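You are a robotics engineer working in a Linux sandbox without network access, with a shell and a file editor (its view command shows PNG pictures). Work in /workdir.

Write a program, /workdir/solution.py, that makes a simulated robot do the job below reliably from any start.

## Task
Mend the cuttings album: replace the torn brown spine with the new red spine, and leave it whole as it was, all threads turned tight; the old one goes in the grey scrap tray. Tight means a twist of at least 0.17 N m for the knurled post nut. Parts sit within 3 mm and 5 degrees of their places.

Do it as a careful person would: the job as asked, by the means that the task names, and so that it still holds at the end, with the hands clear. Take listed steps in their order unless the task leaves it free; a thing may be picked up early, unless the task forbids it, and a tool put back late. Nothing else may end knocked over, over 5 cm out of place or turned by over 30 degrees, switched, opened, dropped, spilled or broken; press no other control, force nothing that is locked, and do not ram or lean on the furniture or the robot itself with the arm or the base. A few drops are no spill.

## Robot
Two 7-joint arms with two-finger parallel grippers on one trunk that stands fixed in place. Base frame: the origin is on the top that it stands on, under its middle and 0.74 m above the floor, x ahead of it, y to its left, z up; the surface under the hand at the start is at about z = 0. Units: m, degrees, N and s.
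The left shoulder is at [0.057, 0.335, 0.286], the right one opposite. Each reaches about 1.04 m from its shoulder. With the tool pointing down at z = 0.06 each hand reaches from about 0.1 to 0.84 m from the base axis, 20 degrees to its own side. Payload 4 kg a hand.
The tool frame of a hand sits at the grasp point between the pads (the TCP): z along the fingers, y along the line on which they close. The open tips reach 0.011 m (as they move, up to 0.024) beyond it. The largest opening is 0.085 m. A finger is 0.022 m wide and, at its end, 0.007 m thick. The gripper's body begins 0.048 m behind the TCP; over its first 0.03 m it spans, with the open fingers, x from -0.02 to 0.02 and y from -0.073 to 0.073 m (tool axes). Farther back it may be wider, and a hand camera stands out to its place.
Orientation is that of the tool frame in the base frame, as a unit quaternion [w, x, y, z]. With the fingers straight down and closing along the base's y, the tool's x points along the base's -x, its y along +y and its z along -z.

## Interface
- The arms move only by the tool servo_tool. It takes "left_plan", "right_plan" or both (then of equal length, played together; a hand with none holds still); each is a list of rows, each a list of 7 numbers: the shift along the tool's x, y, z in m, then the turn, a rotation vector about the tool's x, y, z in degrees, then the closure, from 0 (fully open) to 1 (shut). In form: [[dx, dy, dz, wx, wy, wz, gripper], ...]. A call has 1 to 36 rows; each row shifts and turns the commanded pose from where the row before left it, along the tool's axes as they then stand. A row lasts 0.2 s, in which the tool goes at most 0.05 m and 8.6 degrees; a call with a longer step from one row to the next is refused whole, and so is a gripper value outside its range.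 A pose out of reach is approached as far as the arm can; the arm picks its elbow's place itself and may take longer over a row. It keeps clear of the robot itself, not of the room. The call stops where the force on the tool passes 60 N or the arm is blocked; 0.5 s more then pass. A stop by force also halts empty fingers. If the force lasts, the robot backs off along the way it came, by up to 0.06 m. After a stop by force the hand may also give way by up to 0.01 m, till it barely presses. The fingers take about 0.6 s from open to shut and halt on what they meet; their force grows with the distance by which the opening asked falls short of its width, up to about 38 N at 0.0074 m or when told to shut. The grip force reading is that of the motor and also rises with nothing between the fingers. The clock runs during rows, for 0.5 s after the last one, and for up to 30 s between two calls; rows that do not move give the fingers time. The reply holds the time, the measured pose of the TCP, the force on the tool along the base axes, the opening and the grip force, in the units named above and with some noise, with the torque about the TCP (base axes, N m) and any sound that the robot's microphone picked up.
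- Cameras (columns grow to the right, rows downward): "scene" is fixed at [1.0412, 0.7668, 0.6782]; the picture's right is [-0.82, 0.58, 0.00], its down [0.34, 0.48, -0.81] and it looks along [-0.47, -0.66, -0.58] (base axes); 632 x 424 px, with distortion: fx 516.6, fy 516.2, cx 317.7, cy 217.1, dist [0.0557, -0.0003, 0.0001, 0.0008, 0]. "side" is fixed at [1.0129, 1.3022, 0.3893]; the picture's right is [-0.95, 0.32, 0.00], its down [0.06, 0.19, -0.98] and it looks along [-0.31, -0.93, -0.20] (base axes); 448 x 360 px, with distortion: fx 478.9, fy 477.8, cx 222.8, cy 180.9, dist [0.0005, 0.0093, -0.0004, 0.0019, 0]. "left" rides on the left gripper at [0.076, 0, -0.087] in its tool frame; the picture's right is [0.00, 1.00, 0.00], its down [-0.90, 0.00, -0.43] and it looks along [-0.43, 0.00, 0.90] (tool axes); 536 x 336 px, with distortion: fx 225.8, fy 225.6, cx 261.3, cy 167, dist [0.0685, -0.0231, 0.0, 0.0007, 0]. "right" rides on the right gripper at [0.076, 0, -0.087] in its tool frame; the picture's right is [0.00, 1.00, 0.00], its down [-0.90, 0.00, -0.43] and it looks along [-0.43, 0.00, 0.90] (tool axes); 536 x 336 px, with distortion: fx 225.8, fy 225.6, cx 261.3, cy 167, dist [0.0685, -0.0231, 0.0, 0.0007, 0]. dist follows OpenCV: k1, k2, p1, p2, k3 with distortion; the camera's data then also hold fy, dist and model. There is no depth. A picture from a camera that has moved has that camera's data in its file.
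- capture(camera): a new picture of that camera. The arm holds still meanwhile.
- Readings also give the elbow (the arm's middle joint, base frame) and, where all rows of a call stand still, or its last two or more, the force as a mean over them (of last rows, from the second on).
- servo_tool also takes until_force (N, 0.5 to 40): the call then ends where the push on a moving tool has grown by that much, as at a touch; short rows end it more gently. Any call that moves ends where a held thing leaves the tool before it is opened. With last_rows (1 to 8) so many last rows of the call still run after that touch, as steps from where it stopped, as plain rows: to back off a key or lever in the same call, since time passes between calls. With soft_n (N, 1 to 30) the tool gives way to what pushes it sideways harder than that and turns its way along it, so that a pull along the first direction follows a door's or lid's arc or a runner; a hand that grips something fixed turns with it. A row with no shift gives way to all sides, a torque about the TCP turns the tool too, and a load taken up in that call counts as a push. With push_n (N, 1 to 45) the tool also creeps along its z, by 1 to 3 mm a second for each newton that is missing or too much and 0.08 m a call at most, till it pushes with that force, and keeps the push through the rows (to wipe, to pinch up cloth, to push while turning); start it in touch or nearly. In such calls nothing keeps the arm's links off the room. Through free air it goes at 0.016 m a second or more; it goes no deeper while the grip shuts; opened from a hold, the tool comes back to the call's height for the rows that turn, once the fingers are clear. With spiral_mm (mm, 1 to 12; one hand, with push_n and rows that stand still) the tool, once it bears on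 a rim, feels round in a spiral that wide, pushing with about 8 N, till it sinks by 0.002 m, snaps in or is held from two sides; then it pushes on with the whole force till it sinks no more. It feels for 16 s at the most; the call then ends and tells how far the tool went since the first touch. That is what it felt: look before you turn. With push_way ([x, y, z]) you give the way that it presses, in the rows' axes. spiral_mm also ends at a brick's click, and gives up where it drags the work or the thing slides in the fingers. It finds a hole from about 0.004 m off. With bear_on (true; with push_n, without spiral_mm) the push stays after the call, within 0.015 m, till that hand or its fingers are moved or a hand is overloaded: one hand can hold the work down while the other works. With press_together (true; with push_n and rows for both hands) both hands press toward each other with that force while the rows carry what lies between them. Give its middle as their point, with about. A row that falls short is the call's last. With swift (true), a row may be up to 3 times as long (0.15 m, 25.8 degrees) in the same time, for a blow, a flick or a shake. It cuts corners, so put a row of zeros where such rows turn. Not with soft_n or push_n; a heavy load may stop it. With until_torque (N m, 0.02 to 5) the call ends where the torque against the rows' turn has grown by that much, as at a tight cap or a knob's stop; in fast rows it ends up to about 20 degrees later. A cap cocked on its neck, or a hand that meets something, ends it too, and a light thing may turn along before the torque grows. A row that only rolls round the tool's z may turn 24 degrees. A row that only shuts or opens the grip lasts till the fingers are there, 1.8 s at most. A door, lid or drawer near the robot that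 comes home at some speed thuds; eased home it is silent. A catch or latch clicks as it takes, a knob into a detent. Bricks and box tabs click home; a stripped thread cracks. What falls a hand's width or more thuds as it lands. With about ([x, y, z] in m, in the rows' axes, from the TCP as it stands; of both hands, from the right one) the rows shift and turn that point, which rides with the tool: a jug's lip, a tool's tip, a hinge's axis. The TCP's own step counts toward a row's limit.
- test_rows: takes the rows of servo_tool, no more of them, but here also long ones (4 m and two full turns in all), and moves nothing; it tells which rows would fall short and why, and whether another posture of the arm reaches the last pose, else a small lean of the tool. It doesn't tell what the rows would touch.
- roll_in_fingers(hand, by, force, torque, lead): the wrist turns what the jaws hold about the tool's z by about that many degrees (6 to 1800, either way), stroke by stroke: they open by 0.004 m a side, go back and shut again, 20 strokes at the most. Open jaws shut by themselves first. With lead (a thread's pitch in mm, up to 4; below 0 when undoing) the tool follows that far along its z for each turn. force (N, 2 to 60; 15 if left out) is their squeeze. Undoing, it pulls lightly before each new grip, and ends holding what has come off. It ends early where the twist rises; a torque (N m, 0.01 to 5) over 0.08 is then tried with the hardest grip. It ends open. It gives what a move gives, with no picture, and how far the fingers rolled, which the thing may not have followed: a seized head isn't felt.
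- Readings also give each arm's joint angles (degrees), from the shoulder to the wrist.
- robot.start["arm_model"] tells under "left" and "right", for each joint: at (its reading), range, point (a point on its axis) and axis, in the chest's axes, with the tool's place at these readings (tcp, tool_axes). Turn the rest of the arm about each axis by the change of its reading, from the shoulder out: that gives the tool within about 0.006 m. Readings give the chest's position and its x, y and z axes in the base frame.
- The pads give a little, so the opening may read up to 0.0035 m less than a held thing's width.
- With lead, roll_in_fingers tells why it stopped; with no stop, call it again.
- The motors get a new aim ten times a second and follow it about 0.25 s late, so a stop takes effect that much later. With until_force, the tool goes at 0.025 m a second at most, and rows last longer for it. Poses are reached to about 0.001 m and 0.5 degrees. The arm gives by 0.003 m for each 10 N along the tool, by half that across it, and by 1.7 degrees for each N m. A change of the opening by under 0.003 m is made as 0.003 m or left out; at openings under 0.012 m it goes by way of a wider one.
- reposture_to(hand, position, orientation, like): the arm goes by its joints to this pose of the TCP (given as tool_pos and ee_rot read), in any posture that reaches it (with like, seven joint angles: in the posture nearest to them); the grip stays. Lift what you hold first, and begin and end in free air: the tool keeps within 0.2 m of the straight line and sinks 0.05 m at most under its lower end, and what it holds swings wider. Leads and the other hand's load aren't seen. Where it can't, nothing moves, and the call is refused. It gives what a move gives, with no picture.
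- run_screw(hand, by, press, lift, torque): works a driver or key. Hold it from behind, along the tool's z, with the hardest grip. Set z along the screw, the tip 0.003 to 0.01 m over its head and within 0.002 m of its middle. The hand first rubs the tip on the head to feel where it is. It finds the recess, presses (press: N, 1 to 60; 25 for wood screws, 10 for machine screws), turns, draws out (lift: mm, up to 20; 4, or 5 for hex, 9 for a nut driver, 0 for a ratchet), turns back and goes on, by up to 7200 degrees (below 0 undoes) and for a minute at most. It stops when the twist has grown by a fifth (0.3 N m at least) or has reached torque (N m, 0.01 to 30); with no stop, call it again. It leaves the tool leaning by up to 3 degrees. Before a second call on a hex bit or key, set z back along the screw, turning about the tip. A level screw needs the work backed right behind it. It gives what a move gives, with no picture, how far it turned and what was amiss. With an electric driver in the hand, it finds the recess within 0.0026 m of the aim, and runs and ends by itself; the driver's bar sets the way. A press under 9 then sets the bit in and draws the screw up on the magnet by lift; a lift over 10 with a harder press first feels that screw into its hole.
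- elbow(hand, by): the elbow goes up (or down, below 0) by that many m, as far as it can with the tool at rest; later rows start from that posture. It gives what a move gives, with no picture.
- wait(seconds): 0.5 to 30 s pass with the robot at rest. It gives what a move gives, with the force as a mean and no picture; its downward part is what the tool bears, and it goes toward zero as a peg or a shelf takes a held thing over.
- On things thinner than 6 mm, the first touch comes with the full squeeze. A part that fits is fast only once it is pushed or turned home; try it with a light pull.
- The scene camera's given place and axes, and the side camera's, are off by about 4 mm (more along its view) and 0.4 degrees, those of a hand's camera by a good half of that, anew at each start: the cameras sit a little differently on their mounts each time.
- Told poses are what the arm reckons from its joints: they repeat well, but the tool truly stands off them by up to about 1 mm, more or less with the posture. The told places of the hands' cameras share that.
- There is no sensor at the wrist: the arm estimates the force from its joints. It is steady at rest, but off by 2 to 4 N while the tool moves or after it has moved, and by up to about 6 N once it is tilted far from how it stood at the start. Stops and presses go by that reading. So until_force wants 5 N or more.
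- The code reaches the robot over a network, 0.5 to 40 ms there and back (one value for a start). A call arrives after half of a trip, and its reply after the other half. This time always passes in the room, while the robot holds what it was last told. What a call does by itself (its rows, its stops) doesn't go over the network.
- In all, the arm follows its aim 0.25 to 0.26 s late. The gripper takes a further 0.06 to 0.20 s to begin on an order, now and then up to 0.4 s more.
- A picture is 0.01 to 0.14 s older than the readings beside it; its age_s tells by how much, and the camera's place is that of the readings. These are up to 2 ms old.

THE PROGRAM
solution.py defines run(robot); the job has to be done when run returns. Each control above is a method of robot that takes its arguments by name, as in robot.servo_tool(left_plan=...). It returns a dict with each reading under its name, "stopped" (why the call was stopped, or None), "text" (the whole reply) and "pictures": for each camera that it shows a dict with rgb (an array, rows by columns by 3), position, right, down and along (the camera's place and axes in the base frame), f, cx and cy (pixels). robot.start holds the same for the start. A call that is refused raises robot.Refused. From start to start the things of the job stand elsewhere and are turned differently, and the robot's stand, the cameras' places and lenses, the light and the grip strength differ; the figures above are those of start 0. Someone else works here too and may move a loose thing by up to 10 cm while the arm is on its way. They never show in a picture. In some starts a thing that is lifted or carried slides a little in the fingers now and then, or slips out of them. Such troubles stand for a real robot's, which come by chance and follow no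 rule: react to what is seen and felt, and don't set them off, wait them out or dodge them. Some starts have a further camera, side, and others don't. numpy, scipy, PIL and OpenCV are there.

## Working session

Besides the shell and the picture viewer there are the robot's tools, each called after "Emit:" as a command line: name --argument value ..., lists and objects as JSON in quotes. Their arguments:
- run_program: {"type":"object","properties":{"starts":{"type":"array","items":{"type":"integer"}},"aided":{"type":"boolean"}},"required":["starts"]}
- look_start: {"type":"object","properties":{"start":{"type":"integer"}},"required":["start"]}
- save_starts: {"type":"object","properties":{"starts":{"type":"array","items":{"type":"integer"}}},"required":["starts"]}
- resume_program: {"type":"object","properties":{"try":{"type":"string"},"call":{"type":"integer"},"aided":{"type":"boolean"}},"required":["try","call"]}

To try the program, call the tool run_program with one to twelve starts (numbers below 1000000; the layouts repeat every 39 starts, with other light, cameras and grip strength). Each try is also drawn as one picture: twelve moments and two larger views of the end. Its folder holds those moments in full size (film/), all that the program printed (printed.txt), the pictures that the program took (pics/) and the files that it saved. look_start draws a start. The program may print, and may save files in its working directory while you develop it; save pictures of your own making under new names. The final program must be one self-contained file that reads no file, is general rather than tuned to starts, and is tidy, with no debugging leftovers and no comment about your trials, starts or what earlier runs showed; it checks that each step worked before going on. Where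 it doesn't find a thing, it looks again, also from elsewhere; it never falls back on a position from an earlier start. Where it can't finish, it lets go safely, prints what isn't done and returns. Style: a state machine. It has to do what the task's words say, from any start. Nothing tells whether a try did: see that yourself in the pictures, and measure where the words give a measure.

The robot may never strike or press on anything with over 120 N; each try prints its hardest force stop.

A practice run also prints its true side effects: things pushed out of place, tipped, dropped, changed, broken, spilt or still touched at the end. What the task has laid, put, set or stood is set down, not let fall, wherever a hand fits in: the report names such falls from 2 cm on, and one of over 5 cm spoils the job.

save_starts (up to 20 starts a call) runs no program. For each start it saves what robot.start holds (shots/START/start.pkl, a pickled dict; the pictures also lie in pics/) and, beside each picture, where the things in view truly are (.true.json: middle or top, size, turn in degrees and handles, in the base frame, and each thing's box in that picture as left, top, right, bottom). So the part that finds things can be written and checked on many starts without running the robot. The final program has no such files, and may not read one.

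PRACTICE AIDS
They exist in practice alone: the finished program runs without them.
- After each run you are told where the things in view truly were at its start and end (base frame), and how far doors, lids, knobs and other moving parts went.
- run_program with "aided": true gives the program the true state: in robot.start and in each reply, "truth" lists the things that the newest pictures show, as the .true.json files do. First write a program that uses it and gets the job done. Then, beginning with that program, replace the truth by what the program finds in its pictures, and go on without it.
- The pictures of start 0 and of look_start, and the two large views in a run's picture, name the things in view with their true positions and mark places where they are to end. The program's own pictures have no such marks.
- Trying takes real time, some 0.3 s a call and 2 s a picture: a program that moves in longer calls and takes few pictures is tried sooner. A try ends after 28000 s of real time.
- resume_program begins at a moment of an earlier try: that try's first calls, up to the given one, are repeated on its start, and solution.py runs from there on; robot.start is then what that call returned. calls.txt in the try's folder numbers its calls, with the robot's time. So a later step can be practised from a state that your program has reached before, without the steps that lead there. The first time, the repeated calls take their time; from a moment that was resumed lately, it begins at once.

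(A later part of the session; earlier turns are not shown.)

Emit:
run_program --starts '[2000,2001,2002,2003,2004,2005,2006,2007,2008,2009,2010,2011]' --aided false

```text
start 2000: the program ran to its end; ended at 1304 s after 543 calls; force stops 0; side effects: none; picture: runs/044_start2000/film.png
truly, at the start (base frame, m): green album block middle [0.62, 0.037, 0.03], turned 97.0 degrees; new red spine middle [0.57, 0.321, 0.004], turned -72.0 degrees; packing strip middle [0.686, 0.045, 0.043], turned 97.0 degrees; brass clamp bar middle [0.686, 0.045, 0.05], turned 97.0 degrees; knurled post nut middle [0.695, -0.029, 0.059], turned 97.0 degrees; knurled post nut middle [0.676, 0.119, 0.059], turned 97.0 degrees; torn brown spine middle [0.687, 0.045, 0.023], turned 97.0 degrees; grey scrap tray top [0.541, -0.278, 0.004], turned 73.0 degrees; spine rest middle [0.471, 0.311, 0.018], turned 89.0 degrees; grey scrap tray middle [0.541, -0.278, 0.015], turned 73.0 degrees; album leaflet middle [0.204, -0.016, 0.133], turned 79.0 degrees; red patch lead middle [0.394, 0.499, 0.003]; red patch plug middle [0.281, 0.483, 0.007], turned 90.0 degrees
truly, at the end (base frame, m): green album block middle [0.619, 0.037, 0.03], turned 97.0 degrees; new red spine middle [0.687, 0.045, 0.023], turned 97.0 degrees; packing strip middle [0.685, 0.046, 0.043], turned 97.0 degrees; brass clamp bar middle [0.684, 0.045, 0.05], turned 97.0 degrees; knurled post nut middle [0.694, -0.029, 0.059], turned -26.0 degrees; knurled post nut middle [0.676, 0.12, 0.059], turned -36.0 degrees; torn brown spine middle [0.547, -0.281, 0.008], turned 73.0 degrees; grey scrap tray top [0.541, -0.278, 0.004], turned 73.0 degrees; red patch lead middle [0.394, 0.499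, 0.003]; red patch plug middle [0.281, 0.517, 0.007], turned 90.0 degrees; red patch plug middle [0.281, 0.483, 0.007], turned 90.0 degrees; white patch plug middle [0.281, 0.544, 0.007], turned 90.0 degrees; white patch lead middle [0.394, 0.56, 0.003]; white patch plug middle [0.281, 0.578, 0.007], turned 90.0 degrees; small yellow t-shirt middle [0.302, -0.503, 0.043], its own corners (two of the hem, then the upper outer ends) [[0.364, -0.515, 0.007], [0.285, -0.528, 0.007], [0.278, -0.435, 0.026], [0.357, -0.56, 0.006]], the middle of its top edge [0.211, -0.449, 0.006], 15% lying open; small linen hamper middle [0.305, -0.502, 0.045], turned 90.0 degrees
The album is mended.

start 2001: the program ran to its end; ended at 1417 s after 571 calls; force stops 0; side effects: none; picture: runs/044_start2001/film.png
truly, at the start (base frame, m): green album block middle [0.561, 0.122, 0.03], turned 64.0 degrees; new red spine middle [0.481, 0.432, 0.026], turned 106.0 degrees; packing strip middle [0.62, 0.093, 0.043], turned 64.0 degrees; brass clamp bar middle [0.62, 0.093, 0.05], turned 64.0 degrees; knurled post nut middle [0.587, 0.025, 0.059], turned 64.0 degrees; knurled post nut middle [0.653, 0.16, 0.059], turned 64.0 degrees; torn brown spine middle [0.622, 0.092, 0.023], turned 64.0 degrees; grey scrap tray top [0.526, -0.209, 0.004], turned 86.0 degrees; album leaflet middle [0.249, 0.089, 0.133], turned 81.0 degrees; spine rest middle [0.479, 0.431, 0.018], turned 106.0 degrees; grey scrap tray middle [0.526, -0.209, 0.015], turned 86.0 degrees; small yellow t-shirt middle [0.302, -0.403, 0.043], its own corners (two of the hem, then the upper outer ends) [[0.364, -0.415, 0.007], [0.285, -0.428, 0.007], [0.278, -0.335, 0.026], [0.357, -0.46,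 0.006]], the middle of its top edge [0.211, -0.349, 0.006], 15% lying open; small linen hamper middle [0.305, -0.402, 0.045], turned 90.0 degrees
truly, at the end (base frame, m): green album block middle [0.561, 0.122, 0.03], turned 64.0 degrees; new red spine middle [0.622, 0.093, 0.023], turned 65.0 degrees; packing strip middle [0.621, 0.094, 0.043], turned 64.0 degrees; brass clamp bar middle [0.621, 0.094, 0.05], turned 64.0 degrees; knurled post nut middle [0.588, 0.026, 0.059], turned 79.0 degrees; knurled post nut middle [0.653, 0.161, 0.059], turned -55.0 degrees; torn brown spine middle [0.532, -0.21, 0.008], turned 87.0 degrees; grey scrap tray top [0.526, -0.209, 0.004], turned 86.0 degrees; small yellow t-shirt middle [0.302, -0.403, 0.043], its own corners (two of the hem, then the upper outer ends) [[0.364, -0.415, 0.007], [0.285, -0.428, 0.007], [0.278, -0.335, 0.026], [0.357, -0.46, 0.006]], the middle of its top edge [0.211, -0.349, 0.006], 15% lying open; small linen hamper middle [0.305, -0.402, 0.045], turned 90.0 degrees; red patch plug middle [0.281, 0.583, 0.007], turned 90.0 degrees; red patch lead middle [0.394, 0.599, 0.003]; spine rest middle [0.479, 0.431, 0.018], turned 106.0 degrees; red patch plug middle [0.281, 0.617, 0.007], turned 90.0 degrees; white patch plug middle [0.281, 0.644, 0.007], turned 90.0 degrees; white patch lead middle [0.394, 0.66, 0.003]
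Trouble while taking the post nuts off: the post nut slipped out of the fingers.
The album is mended.

start 2002: the program ran to its end; ended at 1254 s after 530 calls; force stops 0; side effects: none; picture: runs/044_start2002/film.png
truly, at the start (base frame, m): green album block middle [0.587, 0.021, 0.03], turned 126.0 degrees; new red spine middle [0.506, 0.388, 0.025], turned -156.0 degrees; packing strip middle [0.641, 0.059, 0.043], turned 126.0 degrees; brass clamp bar middle [0.641, 0.059, 0.05], turned 126.0 degrees; knurled post nut middle [0.684, -0.002, 0.059], turned 126.0 degrees; knurled post nut middle [0.597, 0.12, 0.059], turned 126.0 degrees; torn brown spine middle [0.642, 0.06, 0.023], turned 126.0 degrees; grey scrap tray top [0.535, -0.291, 0.004], turned 94.0 degrees; album leaflet middle [0.216, -0.013, 0.133], turned 74.0 degrees; spine rest middle [0.517, 0.31, 0.018], turned 84.0 degrees; grey scrap tray middle [0.535, -0.291, 0.015], turned 94.0 degrees
truly, at the end (base frame, m): green album block middle [0.587, 0.02, 0.03], turned 125.0 degrees; new red spine middle [0.643, 0.059, 0.023], turned 126.0 degrees; packing strip middle [0.641, 0.058, 0.043], turned 125.0 degrees; brass clamp bar middle [0.64, 0.058, 0.05], turned 125.0 degrees; knurled post nut middle [0.685, -0.003, 0.059], turned -23.0 degrees; knurled post nut middle [0.597, 0.119, 0.059], turned -3.0 degrees; torn brown spine middle [0.541, -0.291, 0.008], turned 94.0 degrees; grey scrap tray top [0.535, -0.291, 0.004], turned 94.0 degrees; red patch lead middle [0.394, 0.5, 0.003]; red patch plug middle [0.281, 0.483, 0.007], turned 90.0 degrees; red patch plug middle [0.281, 0.517, 0.007], turned 90.0 degrees; white patch plug middle [0.281, 0.544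, 0.007], turned 90.0 degrees; white patch lead middle [0.394, 0.56, 0.003]; white patch plug middle [0.281, 0.578, 0.007], turned 90.0 degrees; small yellow t-shirt middle [0.302, -0.503, 0.043], its own corners (two of the hem, then the upper outer ends) [[0.365, -0.515, 0.007], [0.286, -0.527, 0.007], [0.279, -0.435, 0.026], [0.357, -0.56, 0.006]], the middle of its top edge [0.211, -0.449, 0.006], 15% lying open; album leaflet middle [0.216, -0.013, 0.133], turned 74.0 degrees
The album is mended.

start 2003: the program ran to its end; ended at 1312 s after 524 calls; force stops 0; side effects: none; picture: runs/044_start2003/film.png
truly, at the start (base frame, m): green album block middle [0.496, -0.093, 0.03], turned 73.0 degrees; new red spine middle [0.565, 0.263, 0.007], turned -97.0 degrees; packing strip middle [0.559, -0.112, 0.043], turned 73.0 degrees; brass clamp bar middle [0.559, -0.112, 0.05], turned 73.0 degrees; knurled post nut middle [0.537, -0.184, 0.059], turned 73.0 degrees; knurled post nut middle [0.581, -0.041, 0.059], turned 73.0 degrees; torn brown spine middle [0.561, -0.113, 0.023], turned 73.0 degrees; grey scrap tray top [0.498, -0.416, 0.004], turned 95.0 degrees; spine rest middle [0.509, 0.197, 0.018], turned 85.0 degrees; grey scrap tray middle [0.498, -0.416, 0.015], turned 95.0 degrees; small yellow t-shirt middle [0.302, -0.603, 0.043], its own corners (two of the hem, then the upper outer ends) [[0.364, -0.615, 0.007], [0.285, -0.628, 0.007], [0.278, -0.535, 0.026], [0.357, -0.66, 0.006]], the middle of its top edge [0.211, -0.549, 0.006], 15% lying open; small linen hamper middle [0.305, -0.602, 0.045], turned 90.0 degrees; album leaflet middle [0.19, 0.01, 0.133], turned 99.0 degrees
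truly, at the end (base frame, m): green album block middle [0.496, -0.096, 0.03], turned 73.0 degrees; new red spine middle [0.561, -0.116, 0.023], turned 73.0 degrees; packing strip middle [0.559, -0.116, 0.043], turned 73.0 degrees; brass clamp bar middle [0.559, -0.115, 0.05], turned 73.0 degrees; knurled post nut middle [0.536, -0.187, 0.059], turned -75.0 degrees; knurled post nut middle [0.581, -0.044, 0.059], turned -47.0 degrees; torn brown spine middle [0.505, -0.417, 0.008], turned 94.0 degrees; grey scrap tray top [0.498, -0.416, 0.004], turned 95.0 degrees; white patch lead middle [0.394, 0.46, 0.003]; white patch plug middle [0.281, 0.478, 0.007], turned 90.0 degrees; white patch plug middle [0.281, 0.444, 0.007], turned 90.0 degrees; red patch plug middle [0.281, 0.417, 0.007], turned 90.0 degrees; red patch lead middle [0.394, 0.399, 0.003]; red patch plug middle [0.281, 0.383, 0.007], turned 90.0 degrees; album leaflet middle [0.19, 0.01, 0.133], turned 99.0 degrees; grey scrap tray middle [0.498, -0.416, 0.015], turned 95.0 degrees
truly, parts that move: blue mailer right front ear turns from 90 (shut) to 0 (open) degrees: -0 at the start, -0 to -0 on the way, -0 at the end
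The album is mended.

start 2004: the program ran to its end; ended at 1254 s after 562 calls; force stops 0; side effects: none; picture: runs/044_start2004/film.png
truly, at the start (base frame, m): green album block middle [0.441, 0.008, 0.03], turned 90.0 degrees; new red spine middle [0.568, 0.315, 0.023], turned 59.0 degrees; packing strip middle [0.507, 0.009, 0.043], turned 90.0 degrees; brass clamp bar middle [0.507, 0.009, 0.05], turned 90.0 degrees; knurled post nut middle [0.507, -0.066, 0.059], turned 90.0 degrees; knurled post nut middle [0.506, 0.084, 0.059], turned 90.0 degrees; torn brown spine middle [0.508, 0.009, 0.023], turned 90.0 degrees; grey scrap tray top [0.536, -0.328, 0.004], turned 90.0 degrees; grey scrap tray middle [0.536, -0.328, 0.015], turned 90.0 degrees; spine rest middle [0.524, 0.32, 0.018], turned 80.0 degrees; small yellow t-shirt middle [0.302, -0.503, 0.043], its own corners (two of the hem, then the upper outer ends) [[0.365, -0.515, 0.007], [0.286, -0.527, 0.007], [0.279, -0.435, 0.026], [0.357, -0.56, 0.006]], the middle of its top edge [0.211, -0.449, 0.006], 15% lying open; small linen hamper middle [0.305, -0.502, 0.045], turned 90.0 degrees; album leaflet middle [0.169, 0.047, 0.133], turned 94.0 degrees
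truly, at the end (base frame, m): green album block middle [0.441, 0.009, 0.03], turned 91.0 degrees; new red spine middle [0.508, 0.01, 0.023], turned 91.0 degrees; packing strip middle [0.507, 0.01, 0.043], turned 91.0 degrees; brass clamp bar middle [0.506, 0.01, 0.05], turned 91.0 degrees; knurled post nut middle [0.508, -0.065, 0.059], turned -30.0 degrees; knurled post nut middle [0.506, 0.085, 0.059], turned -42.0 degrees; torn brown spine middle [0.542, -0.328, 0.008], turned 90.0 degrees; grey scrap tray top [0.536, -0.328, 0.004], turned 90.0 degrees; red patch lead middle [0.394, 0.5, 0.003]; red patch plug middle [0.281, 0.483, 0.007], turned 90.0 degrees; red patch plug middle [0.281, 0.517, 0.007], turned 90.0 degrees; white patch plug middle [0.281, 0.544, 0.007], turned 90.0 degrees; white patch lead middle [0.394, 0.56, 0.003]; white patch plug middle [0.281, 0.578, 0.007], turned 90.0 degrees; small yellow t-shirt middle [0.302, -0.503, 0.043], its own corners (two of the hem, then the upper outer ends) [[0.365, -0.515, 0.007], [0.286, -0.527, 0.007], [0.279, -0.435, 0.026], [0.357, -0.56, 0.006]], the middle of its top edge [0.211, -0.449, 0.006], 15% lying open; small linen hamper middle [0.305, -0.502, 0.045], turned 90.0 degrees
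truly, parts that move: blue mailer right front ear turns from 90 (shut) to 0 (open) degrees: -0 at the start, -0 to -0 on the way, -0 at the end
The album is mended.

start 2005: the program ran to its end; ended at 1288 s after 549 calls; force stops 0; side effects: none; picture: runs/044_start2005/film.png
truly, at the start (base frame, m): green album block middle [0.552, 0.1, 0.03], turned 82.0 degrees; new red spine middle [0.576, 0.419, 0.004], turned 81.0 degrees; packing strip middle [0.617, 0.091, 0.043], turned 82.0 degrees; brass clamp bar middle [0.617, 0.091, 0.05], turned 82.0 degrees; knurled post nut middle [0.607, 0.016, 0.059], turned 82.0 degrees; knurled post nut middle [0.627, 0.165, 0.059], turned 82.0 degrees; torn brown spine middle [0.619, 0.09, 0.023], turned 82.0 degrees; grey scrap tray top [0.545, -0.234, 0.004], turned 83.0 degrees; grey scrap tray middle [0.545, -0.234, 0.015], turned 83.0 degrees; album leaflet middle [0.227, 0.013, 0.133], turned 89.0 degrees; small yellow t-shirt middle [0.302, -0.403, 0.043], its own corners (two of the hem, then the upper outer ends) [[0.364, -0.415, 0.007], [0.285, -0.428, 0.007], [0.278, -0.335, 0.026], [0.357, -0.46, 0.006]], the middle of its top edge [0.211, -0.349, 0.006], 15% lying open; small linen hamper middle [0.305, -0.402, 0.045], turned 90.0 degrees; spine rest middle [0.487, 0.426, 0.018], turned 90.0 degrees
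truly, at the end (base frame, m): green album block middle [0.552, 0.099, 0.03], turned 82.0 degrees; new red spine middle [0.62, 0.089, 0.023], turned 82.0 degrees; packing strip middle [0.618, 0.09, 0.043], turned 82.0 degrees; brass clamp bar middle [0.617, 0.089, 0.05], turned 82.0 degrees; knurled post nut middle [0.607, 0.015, 0.059], turned -49.0 degrees; knurled post nut middle [0.628, 0.164, 0.059], turned -37.0 degrees; torn brown spine middle [0.553, -0.236, 0.008], turned 83.0 degrees; grey scrap tray top [0.545, -0.234, 0.004], turned 83.0 degrees; small yellow t-shirt middle [0.302, -0.403, 0.043], its own corners (two of the hem, then the upper outer ends) [[0.364, -0.415, 0.007], [0.285, -0.428, 0.007], [0.278, -0.335, 0.026], [0.357, -0.46, 0.006]], the middle of its top edge [0.211, -0.349, 0.006], 15% lying open; small linen hamper middle [0.305, -0.402, 0.045], turned 90.0 degrees; red patch plug middle [0.281, 0.583, 0.007], turned 90.0 degrees; red patch lead middle [0.394, 0.599, 0.003]; spine rest middle [0.487, 0.426, 0.018], turned 90.0 degrees; red patch plug middle [0.281, 0.617, 0.007], turned 90.0 degrees; white patch plug middle [0.281, 0.644, 0.007], turned 90.0 degrees; white patch lead middle [0.394, 0.66, 0.003]
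truly, parts that move: blue mailer right front ear turns from 90 (shut) to 0 (open) degrees: -0 at the start, -0 to -0 on the way, -0 at the end
The album is mended.

start 2006: the program ran to its end; ended at 1324 s after 585 calls; force stops 0; side effects: none; picture: runs/044_start2006/film.png
truly, at the start (base frame, m): green album block middle [0.534, 0.013, 0.03], turned 63.0 degrees; new red spine middle [0.606, 0.401, 0.004], turned -72.0 degrees; packing strip middle [0.593, -0.016, 0.043], turned 63.0 degrees; brass clamp bar middle [0.593, -0.016, 0.05], turned 63.0 degrees; knurled post nut middle [0.559, -0.083, 0.059], turned 63.0 degrees; knurled post nut middle [0.626, 0.051, 0.059], turned 63.0 degrees; torn brown spine middle [0.594, -0.017, 0.023], turned 63.0 degrees; grey scrap tray top [0.534, -0.309, 0.004], turned 105.0 degrees; grey scrap tray middle [0.534, -0.309, 0.015], turned 105.0 degrees; album leaflet middle [0.22, -0.039, 0.133], turned 108.0 degrees; spine rest middle [0.485, 0.313, 0.018], turned 93.0 degrees; small yellow t-shirt middle [0.302, -0.503, 0.043], its own corners (two of the hem, then the upper outer ends) [[0.365, -0.515, 0.007], [0.286, -0.527, 0.007], [0.279, -0.435, 0.026], [0.357, -0.56, 0.006]], the middle of its top edge [0.211, -0.449, 0.006], 15% lying open; small linen hamper middle [0.305, -0.502, 0.045], turned 90.0 degrees
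truly, at the end (base frame, m): green album block middle [0.534, 0.012, 0.03], turned 63.0 degrees; new red spine middle [0.594, -0.019, 0.023], turned 62.0 degrees; packing strip middle [0.593, -0.018, 0.043], turned 63.0 degrees; brass clamp bar middle [0.593, -0.018, 0.05], turned 63.0 degrees; knurled post nut middle [0.559, -0.085, 0.059], turned -61.0 degrees; knurled post nut middle [0.627, 0.049, 0.059], turned -72.0 degrees; torn brown spine middle [0.543, -0.307, 0.008], turned 106.0 degrees; grey scrap tray top [0.534, -0.309, 0.004], turned 105.0 degrees; red patch lead middle [0.394, 0.5, 0.003]; red patch plug middle [0.281, 0.483, 0.007], turned 90.0 degrees; red patch plug middle [0.281, 0.517, 0.007], turned 90.0 degrees; white patch plug middle [0.281, 0.544, 0.007], turned 90.0 degrees; white patch lead middle [0.394, 0.56, 0.003]; white patch plug middle [0.281, 0.578, 0.007], turned 90.0 degrees; album leaflet middle [0.22, -0.039, 0.133], turned 108.0 degrees; small yellow t-shirt middle [0.302, -0.503, 0.043], its own corners (two of the hem, then the upper outer ends) [[0.365, -0.515, 0.007], [0.286, -0.527, 0.007], [0.279, -0.435, 0.026], [0.357, -0.56, 0.006]], the middle of its top edge [0.211, -0.449, 0.006], 15% lying open
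truly, parts that move: blue mailer right front ear turns from 90 (shut) to 0 (open) degrees: -0 at the start, -0 to -0 on the way, -0 at the end
The album is mended.

start 2007: the program ran to its end; ended at 1295 s after 554 calls; force stops 0; side effects: none; picture: runs/044_start2007/film.png
truly, at the start (base frame, m): green album block middle [0.603, -0.101, 0.03], turned 99.0 degrees; new red spine middle [0.577, 0.204, 0.004], turned 101.0 degrees; packing strip middle [0.668, -0.091, 0.043], turned 99.0 degrees; brass clamp bar middle [0.668, -0.091, 0.05], turned 99.0 degrees; knurled post nut middle [0.68, -0.165, 0.059], turned 99.0 degrees; knurled post nut middle [0.657, -0.017, 0.059], turned 99.0 degrees; torn brown spine middle [0.67, -0.091, 0.023], turned 99.0 degrees; grey scrap tray top [0.52, -0.394, 0.004], turned 90.0 degrees; grey scrap tray middle [0.52, -0.394, 0.015], turned 90.0 degrees; spine rest middle [0.464, 0.208, 0.018], turned 97.0 degrees; small yellow t-shirt middle [0.302, -0.603, 0.043], its own corners (two of the hem, then the upper outer ends) [[0.365, -0.615, 0.007], [0.286, -0.627, 0.007], [0.279, -0.535, 0.026], [0.357, -0.66, 0.006]], the middle of its top edge [0.211, -0.549, 0.006], 15% lying open; small linen hamper middle [0.305, -0.602, 0.045], turned 90.0 degrees; album leaflet middle [0.202, 0.016, 0.133], turned 86.0 degrees
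truly, at the end (base frame, m): green album block middle [0.604, -0.102, 0.03], turned 99.0 degrees; new red spine middle [0.671, -0.092, 0.023], turned 99.0 degrees; packing strip middle [0.67, -0.091, 0.043], turned 99.0 degrees; brass clamp bar middle [0.669, -0.091, 0.05], turned 99.0 degrees; knurled post nut middle [0.681, -0.165, 0.059], turned -28.0 degrees; knurled post nut middle [0.657, -0.017, 0.059], turned -23.0 degrees; torn brown spine middle [0.525, -0.393, 0.008], turned 91.0 degrees; grey scrap tray top [0.52, -0.394, 0.004], turned 90.0 degrees; white patch lead middle [0.394, 0.46, 0.003]; white patch plug middle [0.281, 0.478, 0.007], turned 90.0 degrees; white patch plug middle [0.281, 0.444, 0.007], turned 90.0 degrees; red patch plug middle [0.281, 0.417, 0.007], turned 90.0 degrees; red patch lead middle [0.394, 0.4, 0.003]; red patch plug middle [0.281, 0.383, 0.007], turned 90.0 degrees; album leaflet middle [0.202, 0.016, 0.133], turned 86.0 degrees; grey scrap tray middle [0.52, -0.394, 0.015], turned 90.0 degrees
The album is mended.

start 2008: the program ran to its end; ended at 1270 s after 521 calls; force stops 0; side effects: none; picture: runs/044_start2008/film.png
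truly, at the start (base frame, m): green album block middle [0.427, 0.178, 0.03], turned 79.0 degrees; new red spine middle [0.42, 0.493, 0.026], turned 91.0 degrees; packing strip middle [0.491, 0.166, 0.043], turned 79.0 degrees; brass clamp bar middle [0.491, 0.166, 0.05], turned 79.0 degrees; knurled post nut middle [0.478, 0.092, 0.059], turned 79.0 degrees; knurled post nut middle [0.505, 0.239, 0.059], turned 79.0 degrees; torn brown spine middle [0.493, 0.165, 0.023], turned 79.0 degrees; grey scrap tray top [0.507, -0.151, 0.004], turned 85.0 degrees; spine rest middle [0.418, 0.493, 0.018], turned 91.0 degrees; grey scrap tray middle [0.507, -0.151, 0.015], turned 85.0 degrees; album leaflet middle [0.187, 0.032, 0.133], turned 85.0 degrees; red patch lead middle [0.344, 0.65, 0.003]; small yellow t-shirt middle [0.252, -0.353, 0.043], its own corners (two of the hem, then the upper outer ends) [[0.315, -0.365, 0.007], [0.236, -0.378, 0.007], [0.228, -0.285, 0.026], [0.307, -0.41, 0.006]], the middle of its top edge [0.161, -0.299, 0.006], 15% lying open; small linen hamper middle [0.255, -0.352, 0.045], turned 90.0 degrees; white patch lead middle [0.344, 0.71, 0.003]; red patch plug middle [0.231, 0.633, 0.007], turned 90.0 degrees
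truly, at the end (base frame, m): green album block middle [0.426, 0.177, 0.03], turned 79.0 degrees; new red spine middle [0.493, 0.164, 0.023], turned 79.0 degrees; packing strip middle [0.491, 0.165, 0.043], turned 79.0 degrees; brass clamp bar middle [0.491, 0.164, 0.05], turned 79.0 degrees; knurled post nut middle [0.476, 0.091, 0.059], turned 89.0 degrees; knurled post nut middle [0.505, 0.238, 0.059], turned -57.0 degrees; torn brown spine middle [0.512, -0.152, 0.008], turned 85.0 degrees; grey scrap tray top [0.506, -0.151, 0.004], turned 85.0 degrees; small yellow t-shirt middle [0.252, -0.353, 0.043], its own corners (two of the hem, then the upper outer ends) [[0.315, -0.365, 0.007], [0.236, -0.378, 0.007], [0.228, -0.285, 0.026], [0.307, -0.41, 0.006]], the middle of its top edge [0.161, -0.299, 0.006], 15% lying open; small linen hamper middle [0.255, -0.352, 0.045], turned 90.0 degrees; spine rest middle [0.418, 0.493, 0.018], turned 91.0 degrees; red patch lead middle [0.344, 0.65, 0.003]; red patch plug middle [0.231, 0.633, 0.007], turned 90.0 degrees; red patch plug middle [0.231, 0.667, 0.007], turned 90.0 degrees; white patch lead middle [0.344, 0.71, 0.003]; white patch plug middle [0.231, 0.694, 0.007], turned 90.0 degrees
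The album is mended.

start 2009: the program ran to its end; ended at 1249 s after 536 calls; force stops 0; side effects: none; picture: runs/044_start2009/film.png
truly, at the start (base frame, m): green album block middle [0.55, 0.007, 0.03], turned 111.0 degrees; new red spine middle [0.504, 0.305, 0.026], turned 72.0 degrees; packing strip middle [0.611, 0.031, 0.043], turned 111.0 degrees; brass clamp bar middle [0.611, 0.031, 0.05], turned 111.0 degrees; knurled post nut middle [0.639, -0.039, 0.059], turned 111.0 degrees; knurled post nut middle [0.584, 0.101, 0.059], turned 111.0 degrees; torn brown spine middle [0.613, 0.031, 0.023], turned 111.0 degrees; grey scrap tray top [0.557, -0.33, 0.004], turned 93.0 degrees; grey scrap tray middle [0.557, -0.33, 0.015], turned 93.0 degrees; album leaflet middle [0.184, 0.001, 0.133], turned 82.0 degrees; spine rest middle [0.502, 0.306, 0.018], turned 72.0 degrees; small yellow t-shirt middle [0.302, -0.503, 0.043], its own corners (two of the hem, then the upper outer ends) [[0.365, -0.515, 0.007], [0.286, -0.527, 0.007], [0.279, -0.435, 0.026], [0.357, -0.56, 0.006]], the middle of its top edge [0.211, -0.449, 0.006], 15% lying open; small linen hamper middle [0.305, -0.502, 0.045], turned 90.0 degrees
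truly, at the end (base frame, m): green album block middle [0.55, 0.006, 0.03], turned 111.0 degrees; new red spine middle [0.612, 0.031, 0.023], turned 111.0 degrees; packing strip middle [0.612, 0.029, 0.043], turned 111.0 degrees; brass clamp bar middle [0.612, 0.029, 0.05], turned 111.0 degrees; knurled post nut middle [0.639, -0.04, 0.059], turned -27.0 degrees; knurled post nut middle [0.584, 0.1, 0.059], turned -8.0 degrees; torn brown spine middle [0.564, -0.331, 0.008], turned 93.0 degrees; grey scrap tray top [0.557, -0.33, 0.004], turned 93.0 degrees; red patch lead middle [0.394, 0.5, 0.003]; red patch plug middle [0.281, 0.517, 0.007], turned 90.0 degrees; red patch plug middle [0.281, 0.483, 0.007], turned 90.0 degrees; white patch lead middle [0.394, 0.56, 0.003]; small yellow t-shirt middle [0.302, -0.503, 0.043], its own corners (two of the hem, then the upper outer ends) [[0.365, -0.515, 0.007], [0.286, -0.527, 0.007], [0.279, -0.435, 0.026], [0.357, -0.56, 0.006]], the middle of its top edge [0.211, -0.449, 0.006], 15% lying open; small linen hamper middle [0.305, -0.502, 0.045], turned 90.0 degrees; album leaflet middle [0.184, 0.001, 0.133], turned 82.0 degrees; spine rest middle [0.502, 0.306, 0.018], turned 72.0 degrees
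The album is mended.

start 2010: the program ran to its end; ended at 1256 s after 567 calls; force stops 0; side effects: none; picture: runs/044_start2010/film.png
truly, at the start (base frame, m): green album block middle [0.552, 0.006, 0.03], turned 118.0 degrees; new red spine middle [0.507, 0.339, 0.026], turned -87.0 degrees; packing strip middle [0.61, 0.037, 0.043], turned 118.0 degrees; brass clamp bar middle [0.61, 0.037, 0.05], turned 118.0 degrees; knurled post nut middle [0.645, -0.029, 0.059], turned 118.0 degrees; knurled post nut middle [0.574, 0.103, 0.059], turned 118.0 degrees; torn brown spine middle [0.611, 0.038, 0.023], turned 118.0 degrees; grey scrap tray top [0.514, -0.305, 0.004], turned 91.0 degrees; spine rest middle [0.517, 0.295, 0.018], turned 85.0 degrees; grey scrap tray middle [0.514, -0.305, 0.015], turned 91.0 degrees; album leaflet middle [0.244, -0.034, 0.133], turned 107.0 degrees; small yellow t-shirt middle [0.302, -0.503, 0.043], its own corners (two of the hem, then the upper outer ends) [[0.365, -0.515, 0.007], [0.286, -0.527, 0.007], [0.279, -0.435, 0.026], [0.357, -0.56, 0.006]], the middle of its top edge [0.211, -0.449, 0.006], 15% lying open; small linen hamper middle [0.305, -0.502, 0.045], turned 90.0 degrees; red patch lead middle [0.394, 0.5, 0.003]
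truly, at the end (base frame, m): green album block middle [0.552, 0.004, 0.03], turned 119.0 degrees; new red spine middle [0.612, 0.036, 0.023], turned 119.0 degrees; packing strip middle [0.61, 0.035, 0.043], turned 118.0 degrees; brass clamp bar middle [0.609, 0.036, 0.05], turned 119.0 degrees; knurled post nut middle [0.646, -0.03, 0.059], turned -36.0 degrees; knurled post nut middle [0.574, 0.101, 0.059], turned -1.0 degrees; torn brown spine middle [0.523, -0.306, 0.008], turned 91.0 degrees; grey scrap tray top [0.514, -0.305, 0.004], turned 91.0 degrees; red patch lead middle [0.394, 0.5, 0.003]; red patch plug middle [0.281, 0.483, 0.007], turned 90.0 degrees; red patch plug middle [0.281, 0.517, 0.007], turned 90.0 degrees; white patch plug middle [0.281, 0.544, 0.007], turned 90.0 degrees; white patch lead middle [0.394, 0.56, 0.003]; white patch plug middle [0.281, 0.578, 0.007], turned 90.0 degrees; album leaflet middle [0.244, -0.034, 0.133], turned 107.0 degrees; small yellow t-shirt middle [0.302, -0.503, 0.043], its own corners (two of the hem, then the upper outer ends) [[0.365, -0.515, 0.007], [0.286, -0.527, 0.007], [0.279, -0.435, 0.026], [0.357, -0.56, 0.006]], the middle of its top edge [0.211, -0.449, 0.006], 15% lying open
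truly, parts that move: blue mailer right front ear turns from 90 (shut) to 0 (open) degrees: -0 at the start, -0 to -0 on the way, -0 at the end
The album is mended.

start 2011: the program ran to its end; ended at 1253 s after 545 calls; force stops 0; side effects: none; picture: runs/044_start2011/film.png
truly, at the start (base frame, m): green album block middle [0.316, 0.125, 0.03], turned -166.0 degrees; new red spine middle [-0.046, 0.223, 0.023], turned -172.0 degrees; packing strip middle [0.3, 0.189, 0.043], turned -166.0 degrees; brass clamp bar middle [0.3, 0.189, 0.05], turned -166.0 degrees; knurled post nut middle [0.372, 0.208, 0.059], turned -166.0 degrees; knurled post nut middle [0.227, 0.171, 0.059], turned -166.0 degrees; torn brown spine middle [0.299, 0.191, 0.023], turned -166.0 degrees; grey scrap tray top [0.676, 0.177, 0.004], turned -179.0 degrees; album leaflet middle [0.407, -0.171, 0.133], turned -165.0 degrees
truly, at the end (base frame, m): green album block middle [0.314, 0.126, 0.03], turned -165.0 degrees; new red spine middle [0.296, 0.191, 0.023], turned -165.0 degrees; packing strip middle [0.297, 0.189, 0.043], turned -165.0 degrees; brass clamp bar middle [0.297, 0.19, 0.05], turned -165.0 degrees; knurled post nut middle [0.37, 0.209, 0.059], turned 72.0 degrees; knurled post nut middle [0.225, 0.17, 0.059], turned 61.0 degrees; torn brown spine middle [0.677, 0.18, 0.008], turned -179.0 degrees; grey scrap tray top [0.676, 0.177, 0.004], turned -179.0 degrees; album leaflet middle [0.407, -0.171, 0.133], turned -165.0 degrees
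The album is mended.
```

```bash
cd /workdir && md5sum solution.py bak/final_candidate_1.py && ls runs | tail -14 && ls runs/044_start2001 && for d in runs/044_*; do echo "$d: $(cat $d/printed.txt | tr '\n' '|')"; done; grep -an "roll_in" runs/044_start2001/calls.txt | cut -c1-330
```

```text
9dda287583fe4df640b28fe727eae144  solution.py
9dda287583fe4df640b28fe727eae144  bak/final_candidate_1.py
043_start253
043_start254
044_start2000
044_start2001
044_start2002
044_start2003
044_start2004
044_start2005
044_start2006
044_start2007
044_start2008
044_start2009
044_start2010
044_start2011
calls.txt
film
film.png
pics
printed.txt
solution.py
runs/044_start2000: The album is mended.|
runs/044_start2001: Trouble while taking the post nuts off: the post nut slipped out of the fingers.|The album is mended.|
runs/044_start2002: The album is mended.|
runs/044_start2003: The album is mended.|
runs/044_start2004: The album is mended.|
runs/044_start2005: The album is mended.|
runs/044_start2006: The album is mended.|
runs/044_start2007: The album is mended.|
runs/044_start2008: The album is mended.|
runs/044_start2009: The album is mended.|
runs/044_start2010: The album is mended.|
runs/044_start2011: The album is mended.|
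70:70 152.7 s roll_in_fingers
75:75 225.6 s roll_in_fingers
80:80 279.9 s roll_in_fingers
114:114 383.9 s roll_in_fingers
119:119 456.6 s roll_in_fingers
121:121 508.9 s roll_in_fingers
163:163 607.1 s roll_in_fingers
164:164 658.2 s roll_in_fingers
457:457 984.6 s roll_in_fingers
462:462 1048.4 s roll_in_fingers
467:467 1131.8 s roll_in_fingers
472:472 1160.3 s roll_in_fingers
521:521 1230.2 s roll_in_fingers
526:526 1293.8 s roll_in_fingers
531:531 1373.3 s roll_in_fingers
```

View /workdir/runs/044_start2001/film.png

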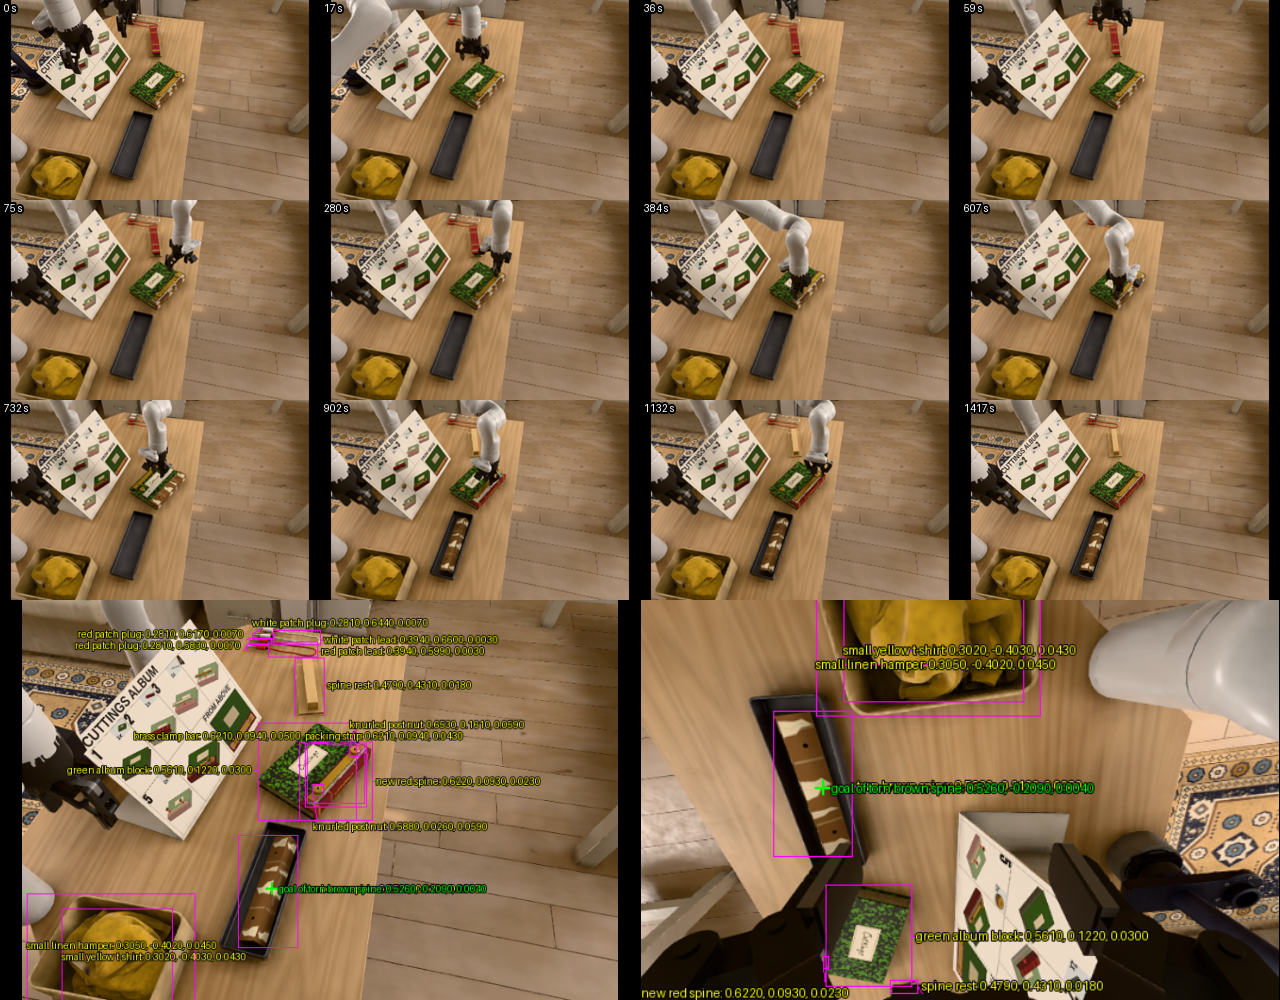

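```bash
cd /workdir && grep -an "roll_in" runs/044_start2008/calls.txt; tail -3 runs/044_start2008/calls.txt; echo; cat dev/overlay.py; echo ------; cat dev/mkresume.py; echo ------; cat dev/resume.py; echo -----; grep -a -i "roll" runs/043_start243/log.txt | cut -c1-400 | tail -14
```

```text
70:70 153.0 s roll_in_fingers
75:75 225.6 s roll_in_fingers
80:80 279.7 s roll_in_fingers
114:114 384.5 s roll_in_fingers
119:119 456.2 s roll_in_fingers
124:124 509.9 s roll_in_fingers
413:413 836.0 s roll_in_fingers
418:418 900.0 s roll_in_fingers
423:423 983.2 s roll_in_fingers
428:428 997.8 s roll_in_fingers
463:463 1055.9 s roll_in_fingers
468:468 1120.2 s roll_in_fingers
473:473 1195.3 s roll_in_fingers
478:478 1224.0 s roll_in_fingers
519 1267.7 s servo_tool
520 1269.0 s servo_tool
521 1269.7 s servo_tool



# ================================================================ dev overlay
import pickle, time, traceback
_LOG = open('log.txt', 'w'); _REC = []; _J = [None]; _N = [0]
def _ps(P):
    e = Rotation.from_matrix(P[:3, :3]).as_euler('ZYX', degrees=True); return '%.1f %.1f %.1f y%.1f p%.1f r%.1f' % (*(P[:3, 3] * 1e3), *e)
def _log(*a):
    t = _J[0].cell.readings['clock'] if _J[0] else 0
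    _LOG.write('%6.1f #%d ' % (t, _N[0]) + ' '.join(str(x) for x in a) + '\n'); _LOG.flush()
def _wrap(cls, name, before=None, after=None):
    f = getattr(cls, name)
    def g(self, *a, **k):
        if before: before(self, *a, **k)
        r = f(self, *a, **k)
        if after: after(r, self, *a, **k)
        return r
    setattr(cls, name, g)
_MOV = open('moves.txt', 'w'); _AIM = [None]
def _aimed(self, poses, **o): _AIM[0] = poses[-1]
_wrap(Arm, 'play', before=_aimed)
def _called(r, self, name, **k):
    _N[0] += 1
    if name != 'capture':
        a = self.arms['right' in (k.get('hand') or '') or 'right_plan' in k]
        _MOV.write('%d %.1f %s %s n%d | %s | e %s | J %s el %s F %s w%.1f %s\n' % (_N[0], r['clock'], name[:5], a.side[0], len(k.get(a.side + '_plan', [])), _ps(a.pose @ FINGERS_DOWN), _ps(inverse(_AIM[0]) @ a.pose) if name == 'servo_tool' else '', np.round(a.reading('joint angles')).astype(int), np.round(a.reading('elbow'), 2), a.reading('contact_force'), a.opening * 1e3, [l for l in r['text'].split('\n') if not l.startswith(('left_', 'right_', 'chest', 'clock')) or 'short' in l])); _MOV.flush()
    if name == 'roll_in_fingers' or r.get('stopped'):
        s = k.get('hand') or ('left' if 'left_plan' in k else 'right')
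        _log('  ', name[:5], s[0], r.get('fingers rolled', ''), (r.get('stopped') or '')[:70], 'z%.1f w%.1f' % (r[s + '_tool_pos'][2] * 1e3, r[s + '_grip_width'] * 1e3), 'F', r[s + '_contact_force'], 'J3,7 %.0f %.0f' % (r[s + '_joint angles'][2], r[s + '_joint angles'][6]))
    for l in r.get('text', '').split('\n'):
        if 'sound' in l.lower() or 'heard' in l.lower(): _log('   SOUND', l[:120])
    if r.get('truth') and name == 'capture': _REC.append(('truth', _N[0], r['truth']))
_wrap(Cell, 'call', after=_called)
def _looked(v, self):
    v.n = _N[0]; _REC.append(('view', v.n, dict(side=self.side, told=v.told.copy(), mount=v.mount.copy(), tool=self.pose, opening=self.opening, focal=v.focal, centre=v.centre, dist=v.dist)))
_wrap(Arm, 'look', after=_looked)
_NAMES = {id(globals()[k]): k for k in ('ALBUM', 'TRAY', 'NUT', 'BAR', 'STRIP', 'BROWN_SPINE', 'RED_SPINE')}
def _fitted(r, self, thing, views, guess, spread, slide=0.0, reach=12):
    _REC.append(('fit', _N[0], dict(shape=_NAMES[id(thing.shape)], views=[getattr(v, 'n', None) for v in views], mount=views[0].mount.copy(), guess=guess, spread=thing.spread(*spread), slide=slide, reach=reach, others=[(_NAMES[id(o.shape)], guess @ o.local if o.carrier is thing else o.pose) for o in self.others(thing)], pose=r[0], score=r[1])))
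    _log('   fit%d' % (len(_REC) - 1), thing.name.split()[0 if 'spine' in thing.name else -1], thing.where, '%.2f' % r[1], 'd', _ps(inverse(guess) @ r[0]))
_wrap(Eyes, 'fit', after=_fitted)
_wrap(Eyes, 'identify', after=lambda r, s, t, v, p: _log('  identify', t.name, r, t.where, _ps(t.pose), 'cpu%.0f' % time.process_time()))
_wrap(Eyes, 'track_held', after=lambda r, s, p, v: _log('  held', p.name, r, _ps(FINGERS_DOWN @ p.local), 'w%.1f' % (s.arm.opening * 1e3)))
_wrap(Eyes, 'calibrate', after=lambda r, s, a: _log('  calibrated', a.side, _ps(a.mount), '| album', _ps(s.album.pose)))
_wrap(Hands, 'plan', after=lambda r, s, p, g, t: _log('  plan', p.name, r[0].side, r[1]))
_wrap(Hands, 'lower', after=lambda r, s, place, slack: _log('  lowered', r, _ps(inverse(place) @ s.arm.load.pose)))
_wrap(Hands, 'release', before=lambda s, pose, c, w, *a: _log('  release', s.arm.load.name, w))
_wrap(Hands, 'stand_up', before=lambda s: _log('  TURN_OVER', _ps(s.source)))
_wrap(Hands, 'take_standing', after=lambda r, s, p: _log('  turned', s.arm.side))
_wrap(Hands, 'approach', after=lambda r, s, p, *a: _log('  around', p.name, _ps(inverse(p.pose) @ s.arm.pose @ inverse(r))))
def _dump():
    pickle.dump(_REC, open('rec.pkl', 'wb'))
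for _s in State:
    if _s is not State.DONE: _wrap(Job, _s.name.lower(), before=lambda s, _s=_s: (_log(_s.name), _dump()))
_print = print
def print(*a):
    _log('PRINT', *a); _print('%.0f' % _J[0].cell.readings['clock'], *a)
def run(robot):
    _J[0] = job = Job(robot)
    try: job.run()
    except Exception: _log(traceback.format_exc()); _print(traceback.format_exc()[-600:])
    _log('END'); _dump()
------
"""usage: mkresume.py RUN CALL STATE side 'python lines setting part states'  -> dev/resume.py"""
exec(open('/workdir/dev/rr.py').read())
name,call,state,side,extra=sys.argv[1:6]; call=int(call)
R=Run(name); st=start(0)
mounts={s:[d['mount'] for c,d in R.v.items() if d['side']==s][-1].tolist() for s in('left','right')}
alb=[d['pose'] for k,c,d in R.rec if k=='fit' and d['shape']=='ALBUM' and c<=call and d['score']>.6][-1]
model=json.loads(json.dumps(st['arm_model'],default=lambda a:a.tolist()))
open('/workdir/dev/resume.py','w').write(f'''

# ================================================================ dev: go on from a moment of an earlier try
def run(robot):
    start = dict(robot.start); start.setdefault("arm_model", {model!r})
    start["pictures"] = {{s: robot.capture(camera=s)["pictures"][s] for s in ("left", "right")}}
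    for k in ("chest position", "chest axes"): start.setdefault(k, {dict((k,np.array(st[k]).tolist()) for k in("chest position","chest axes"))!r}[k])
    class Proxy:
        def __getattr__(s, k): return start if k == "start" else getattr(robot, k)
    _J[0] = job = Job(Proxy()); e = job.eyes
    for a in job.cell.arms:
        a.mount = np.array({mounts!r}[a.side]); a.wood = np.array({dict((k,v.tolist()) for k,v in R.wood.items())!r}[a.side]); a.asked = min(a.opening, FULL_OPENING)
        if a.side == {side!r}: e.arm = a
    e.album.put(at_height(np.array({alb.tolist()!r}), 0), None, "loose"); e.work_area = e.album.pose[:2, 3]
    def parked(*ps):
        for p in ps: p.put(e.album.pose @ p.park, e.album, "park")
    def seated(*ps):
        for p in ps: p.put(e.album.pose @ p.seat, e.album, "seat")
    {extra}
    job.failed = State.{state}; job.survey = lambda: State.RECOVER
    try: job.run()
    except Exception: _log(traceback.format_exc()); _print(traceback.format_exc()[-600:])
    _log('END'); _dump()
''')
------


# ================================================================ dev: go on from a moment of an earlier try
def run(robot):
    start = dict(robot.start); start.setdefault("arm_model", {'left': {'at': [-30.99, 27.71, -62.28, 87.24, 24.69, 80.01, 147.1], 'range': [[-175.0, 175.0], [-126.0, 126.0], [-175.0, 175.0], [2.0, 145.0], [-175.0, 175.0], [-117.0, 117.0], [-175.0, 175.0]], 'point': [[0.06, 0.33, -0.1283], [0.0572, 0.3346, 0.0], [0.1378, 0.3904, 0.1863], [0.2189, 0.4357, 0.3752], [0.3886, 0.3192, 0.3416], [0.4761, 0.2624, 0.3233], [0.476, 0.2622, 0.1558]], 'axis': [[0.0, 0.0, -1.0], [-0.5149, 0.8572, 0.0], [0.3986, 0.2394, 0.8853], [0.4322, 0.8023, -0.4116], [0.8271, -0.5346, -0.1735], [0.5428, 0.8399, -0.0002], [-0.0001, -0.0002, -1.0]], 'slides':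 [False, False, False, False, False, False, False], 'tcp': [0.476, 0.2622, 0.0137], 'tool_axes': [[-1.0, -0.0005, 0.0001], [-0.0005, 1.0, -0.0002], [-0.0001, -0.0002, -1.0]]}, 'right': {'at': [-0.48, 20.88, -38.45, 87.81, 13.23, 75.88, 140.61], 'range': [[-175.0, 175.0], [-126.0, 126.0], [-175.0, 175.0], [2.0, 145.0], [-175.0, 175.0], [-117.0, 117.0], [-175.0, 175.0]], 'point': [[0.06, -0.33, -0.1283], [0.06, -0.3354, 0.0], [0.1349, -0.3424, 0.1966], [0.2062, -0.338, 0.3946], [0.3589, -0.2048, 0.3453], [0.4382, -0.1395, 0.3196], [0.4382, -0.1393, 0.1521]], 'axis': [[0.0, 0.0, 1.0], [0.0084, 1.0, 0.0], [-0.3564, 0.003, -0.9343], [-0.5744, 0.788, 0.2216], [-0.75, -0.6151, 0.2431], [-0.6342, 0.7732, -0.0003], [-0.0008, -0.0003, 1.0]], 'slides': [False, False, False, False, False, False, False], 'tcp': [0.4383, -0.1392, 0.0101], 'tool_axes': [[-1.0, 0.0005, -0.0008], [0.0005, 1.0, 0.0003], [0.0008, 0.0003, -1.0]]}})
    start["pictures"] = {s: robot.capture(camera=s)["pictures"][s] for s in ("left", "right")}
    for k in ("chest position", "chest axes"): start.setdefault(k, {'chest position': [-0.0001, -0.0001, 0.2858], 'chest axes': [[1.0, 0.0004, 0.0], [-0.0004, 1.0, 0.0], [0.0, 0.0, 1.0]]}[k])
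    class Proxy:
        def __getattr__(s, k): return start if k == "start" else getattr(robot, k)
    _J[0] = job = Job(Proxy()); e = job.eyes
    for a in job.cell.arms:
        a.mount = np.array({'left': [[0.9999996429482145, -0.0004875104127813601, 0.0006902441893216776, -0.0005549351387851689], [0.00048570875776334714, 0.9999964813706996, 0.002607936583323244, 0.002680062866041804], [-0.0006915131568484999, -0.0026076003945070796, 0.9999963611082474, 0.0013145242121618032], [0.0, 0.0, 0.0, 1.0]], 'right': [[0.999982049606508, 0.0026265735495573364, -0.005385311147558466, -0.00017390279522730596], [-0.002605155841536121, 0.999988685419802, 0.003980225548587348, 0.0008130752086802338], [0.0053957045701707885, -0.003966124527178011, 0.999977577862837, -0.005494474345365033], [0.0, 0.0, 0.0, 1.0]]}[a.side]); a.wood = np.array({'left': [0.17553519248962401, 0.24314759254455567, 5.084218502044678], 'right': [0.18649648666381835, 0.2554688262939453, 5.110612869262695]}[a.side]); a.asked = min(a.opening, FULL_OPENING)
        if a.side == 'right': e.arm = a
    e.album.put(at_height(np.array([[-0.2710896884850501, -0.9625540924005664, 0.0, 0.6229110567777978], [0.9625540924005667, -0.2710896884850502, 0.0, -0.027854504210466664], [0.0, 0.0, 0.9999999999999999, 9.272807387978994e-05], [0.0, 0.0, 0.0, 1.0]]), 0), None, "loose"); e.work_area = e.album.pose[:2, 3]
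    def parked(*ps):
        for p in ps: p.put(e.album.pose @ p.park, e.album, "park")
    def seated(*ps):
        for p in ps: p.put(e.album.pose @ p.seat, e.album, "seat")
    parked(*e.nuts, e.bar, e.strip); e.old.put(shift(.459,-.285,.036) @ spin(Z, 93), None, "lost"); e.tray.put(shift(.486,-.348) @ spin(Z, -87)); job.fit_spine = lambda: State.DONE
    job.failed = State.SCRAP_OLD; job.survey = lambda: State.RECOVER
    try: job.run()
    except Exception: _log(traceback.format_exc()); _print(traceback.format_exc()[-600:])
    _log('END'); _dump()
-----
 148.7 #70    roll_ l -761.0  z81.4 w37.2 F [0.1, -0.3, 0.7] J3,7 47 -161
 222.2 #75    roll_ l -720.0  z83.3 w37.2 F [-0.8, -0.8, 0.7] J3,7 44 -163
 276.1 #80    roll_ l -540.0 it has come off its thread and is still held z88.5 w23.9 F [-0.7, 1.0, -0.3] J3,7 43 -165
 386.7 #134    roll_ l -581.0 it has come off its thread and is still held z84.8 w24.4 F [-0.4, 0.2, -0.1] J3,7 42 -164
 493.8 #169    roll_ l -761.0  z81.0 w37.2 F [-0.6, -1.0, -0.7] J3,7 42 -165
 565.4 #174    roll_ l -720.0  z84.3 w37.2 F [-0.6, 0.0, 0.8] J3,7 41 -166
 620.3 #179    roll_ l -540.0 it has come off its thread and is still held z88.8 w23.9 F [-1.0, 0.2, -0.7] J3,7 42 -166
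1381.4 #792    roll_ l 300.0  z82.9 w37.2 F [-1.2, 0.4, -0.4] J3,7 -21 76
1445.5 #797    roll_ l 820.0  z80.4 w37.2 F [-2.2, 0.1, -0.1] J3,7 -47 160
1523.6 #799    roll_ l 784.0 the twist at the wrist rose to the torque asked for z79.1 w36.4 F [-1.3, -0.7, 1.0] J3,7 -10 26
1603.7 #868    roll_ l 300.0  z83.9 w37.2 F [-2.1, -1.0, 0.4] J3,7 -29 70
1667.4 #873    roll_ l 830.0  z80.9 w37.2 F [-1.7, -0.6, 0.2] J3,7 -53 167
1759.8 #878    roll_ l 840.0  z78.5 w36.4 F [-2.6, -0.6, 0.7] J3,7 -12 21
1806.9 #883    roll_ l 185.0 the twist at the wrist rose to the torque asked for z78.7 w37.2 F [-2.8, -0.6, 0.7] J3,7 -15 31
```

```bash
cd /workdir && ls runs/044_start2008/pics | tail -12; ls runs/044_start2008/film
```

```text
528_left.json
528_left.png
534_left.json
534_left.png
539_left.json
539_left.png
540_left.json
540_left.png
546_left.json
546_left.png
553_left.json
553_left.png
00_0s.png
01_17s.png
02_33s.png
03_57s.png
04_74s.png
05_280s.png
06_384s.png
07_566s.png
08_662s.png
09_836s.png
10_1056s.png
11_1270s.png
```

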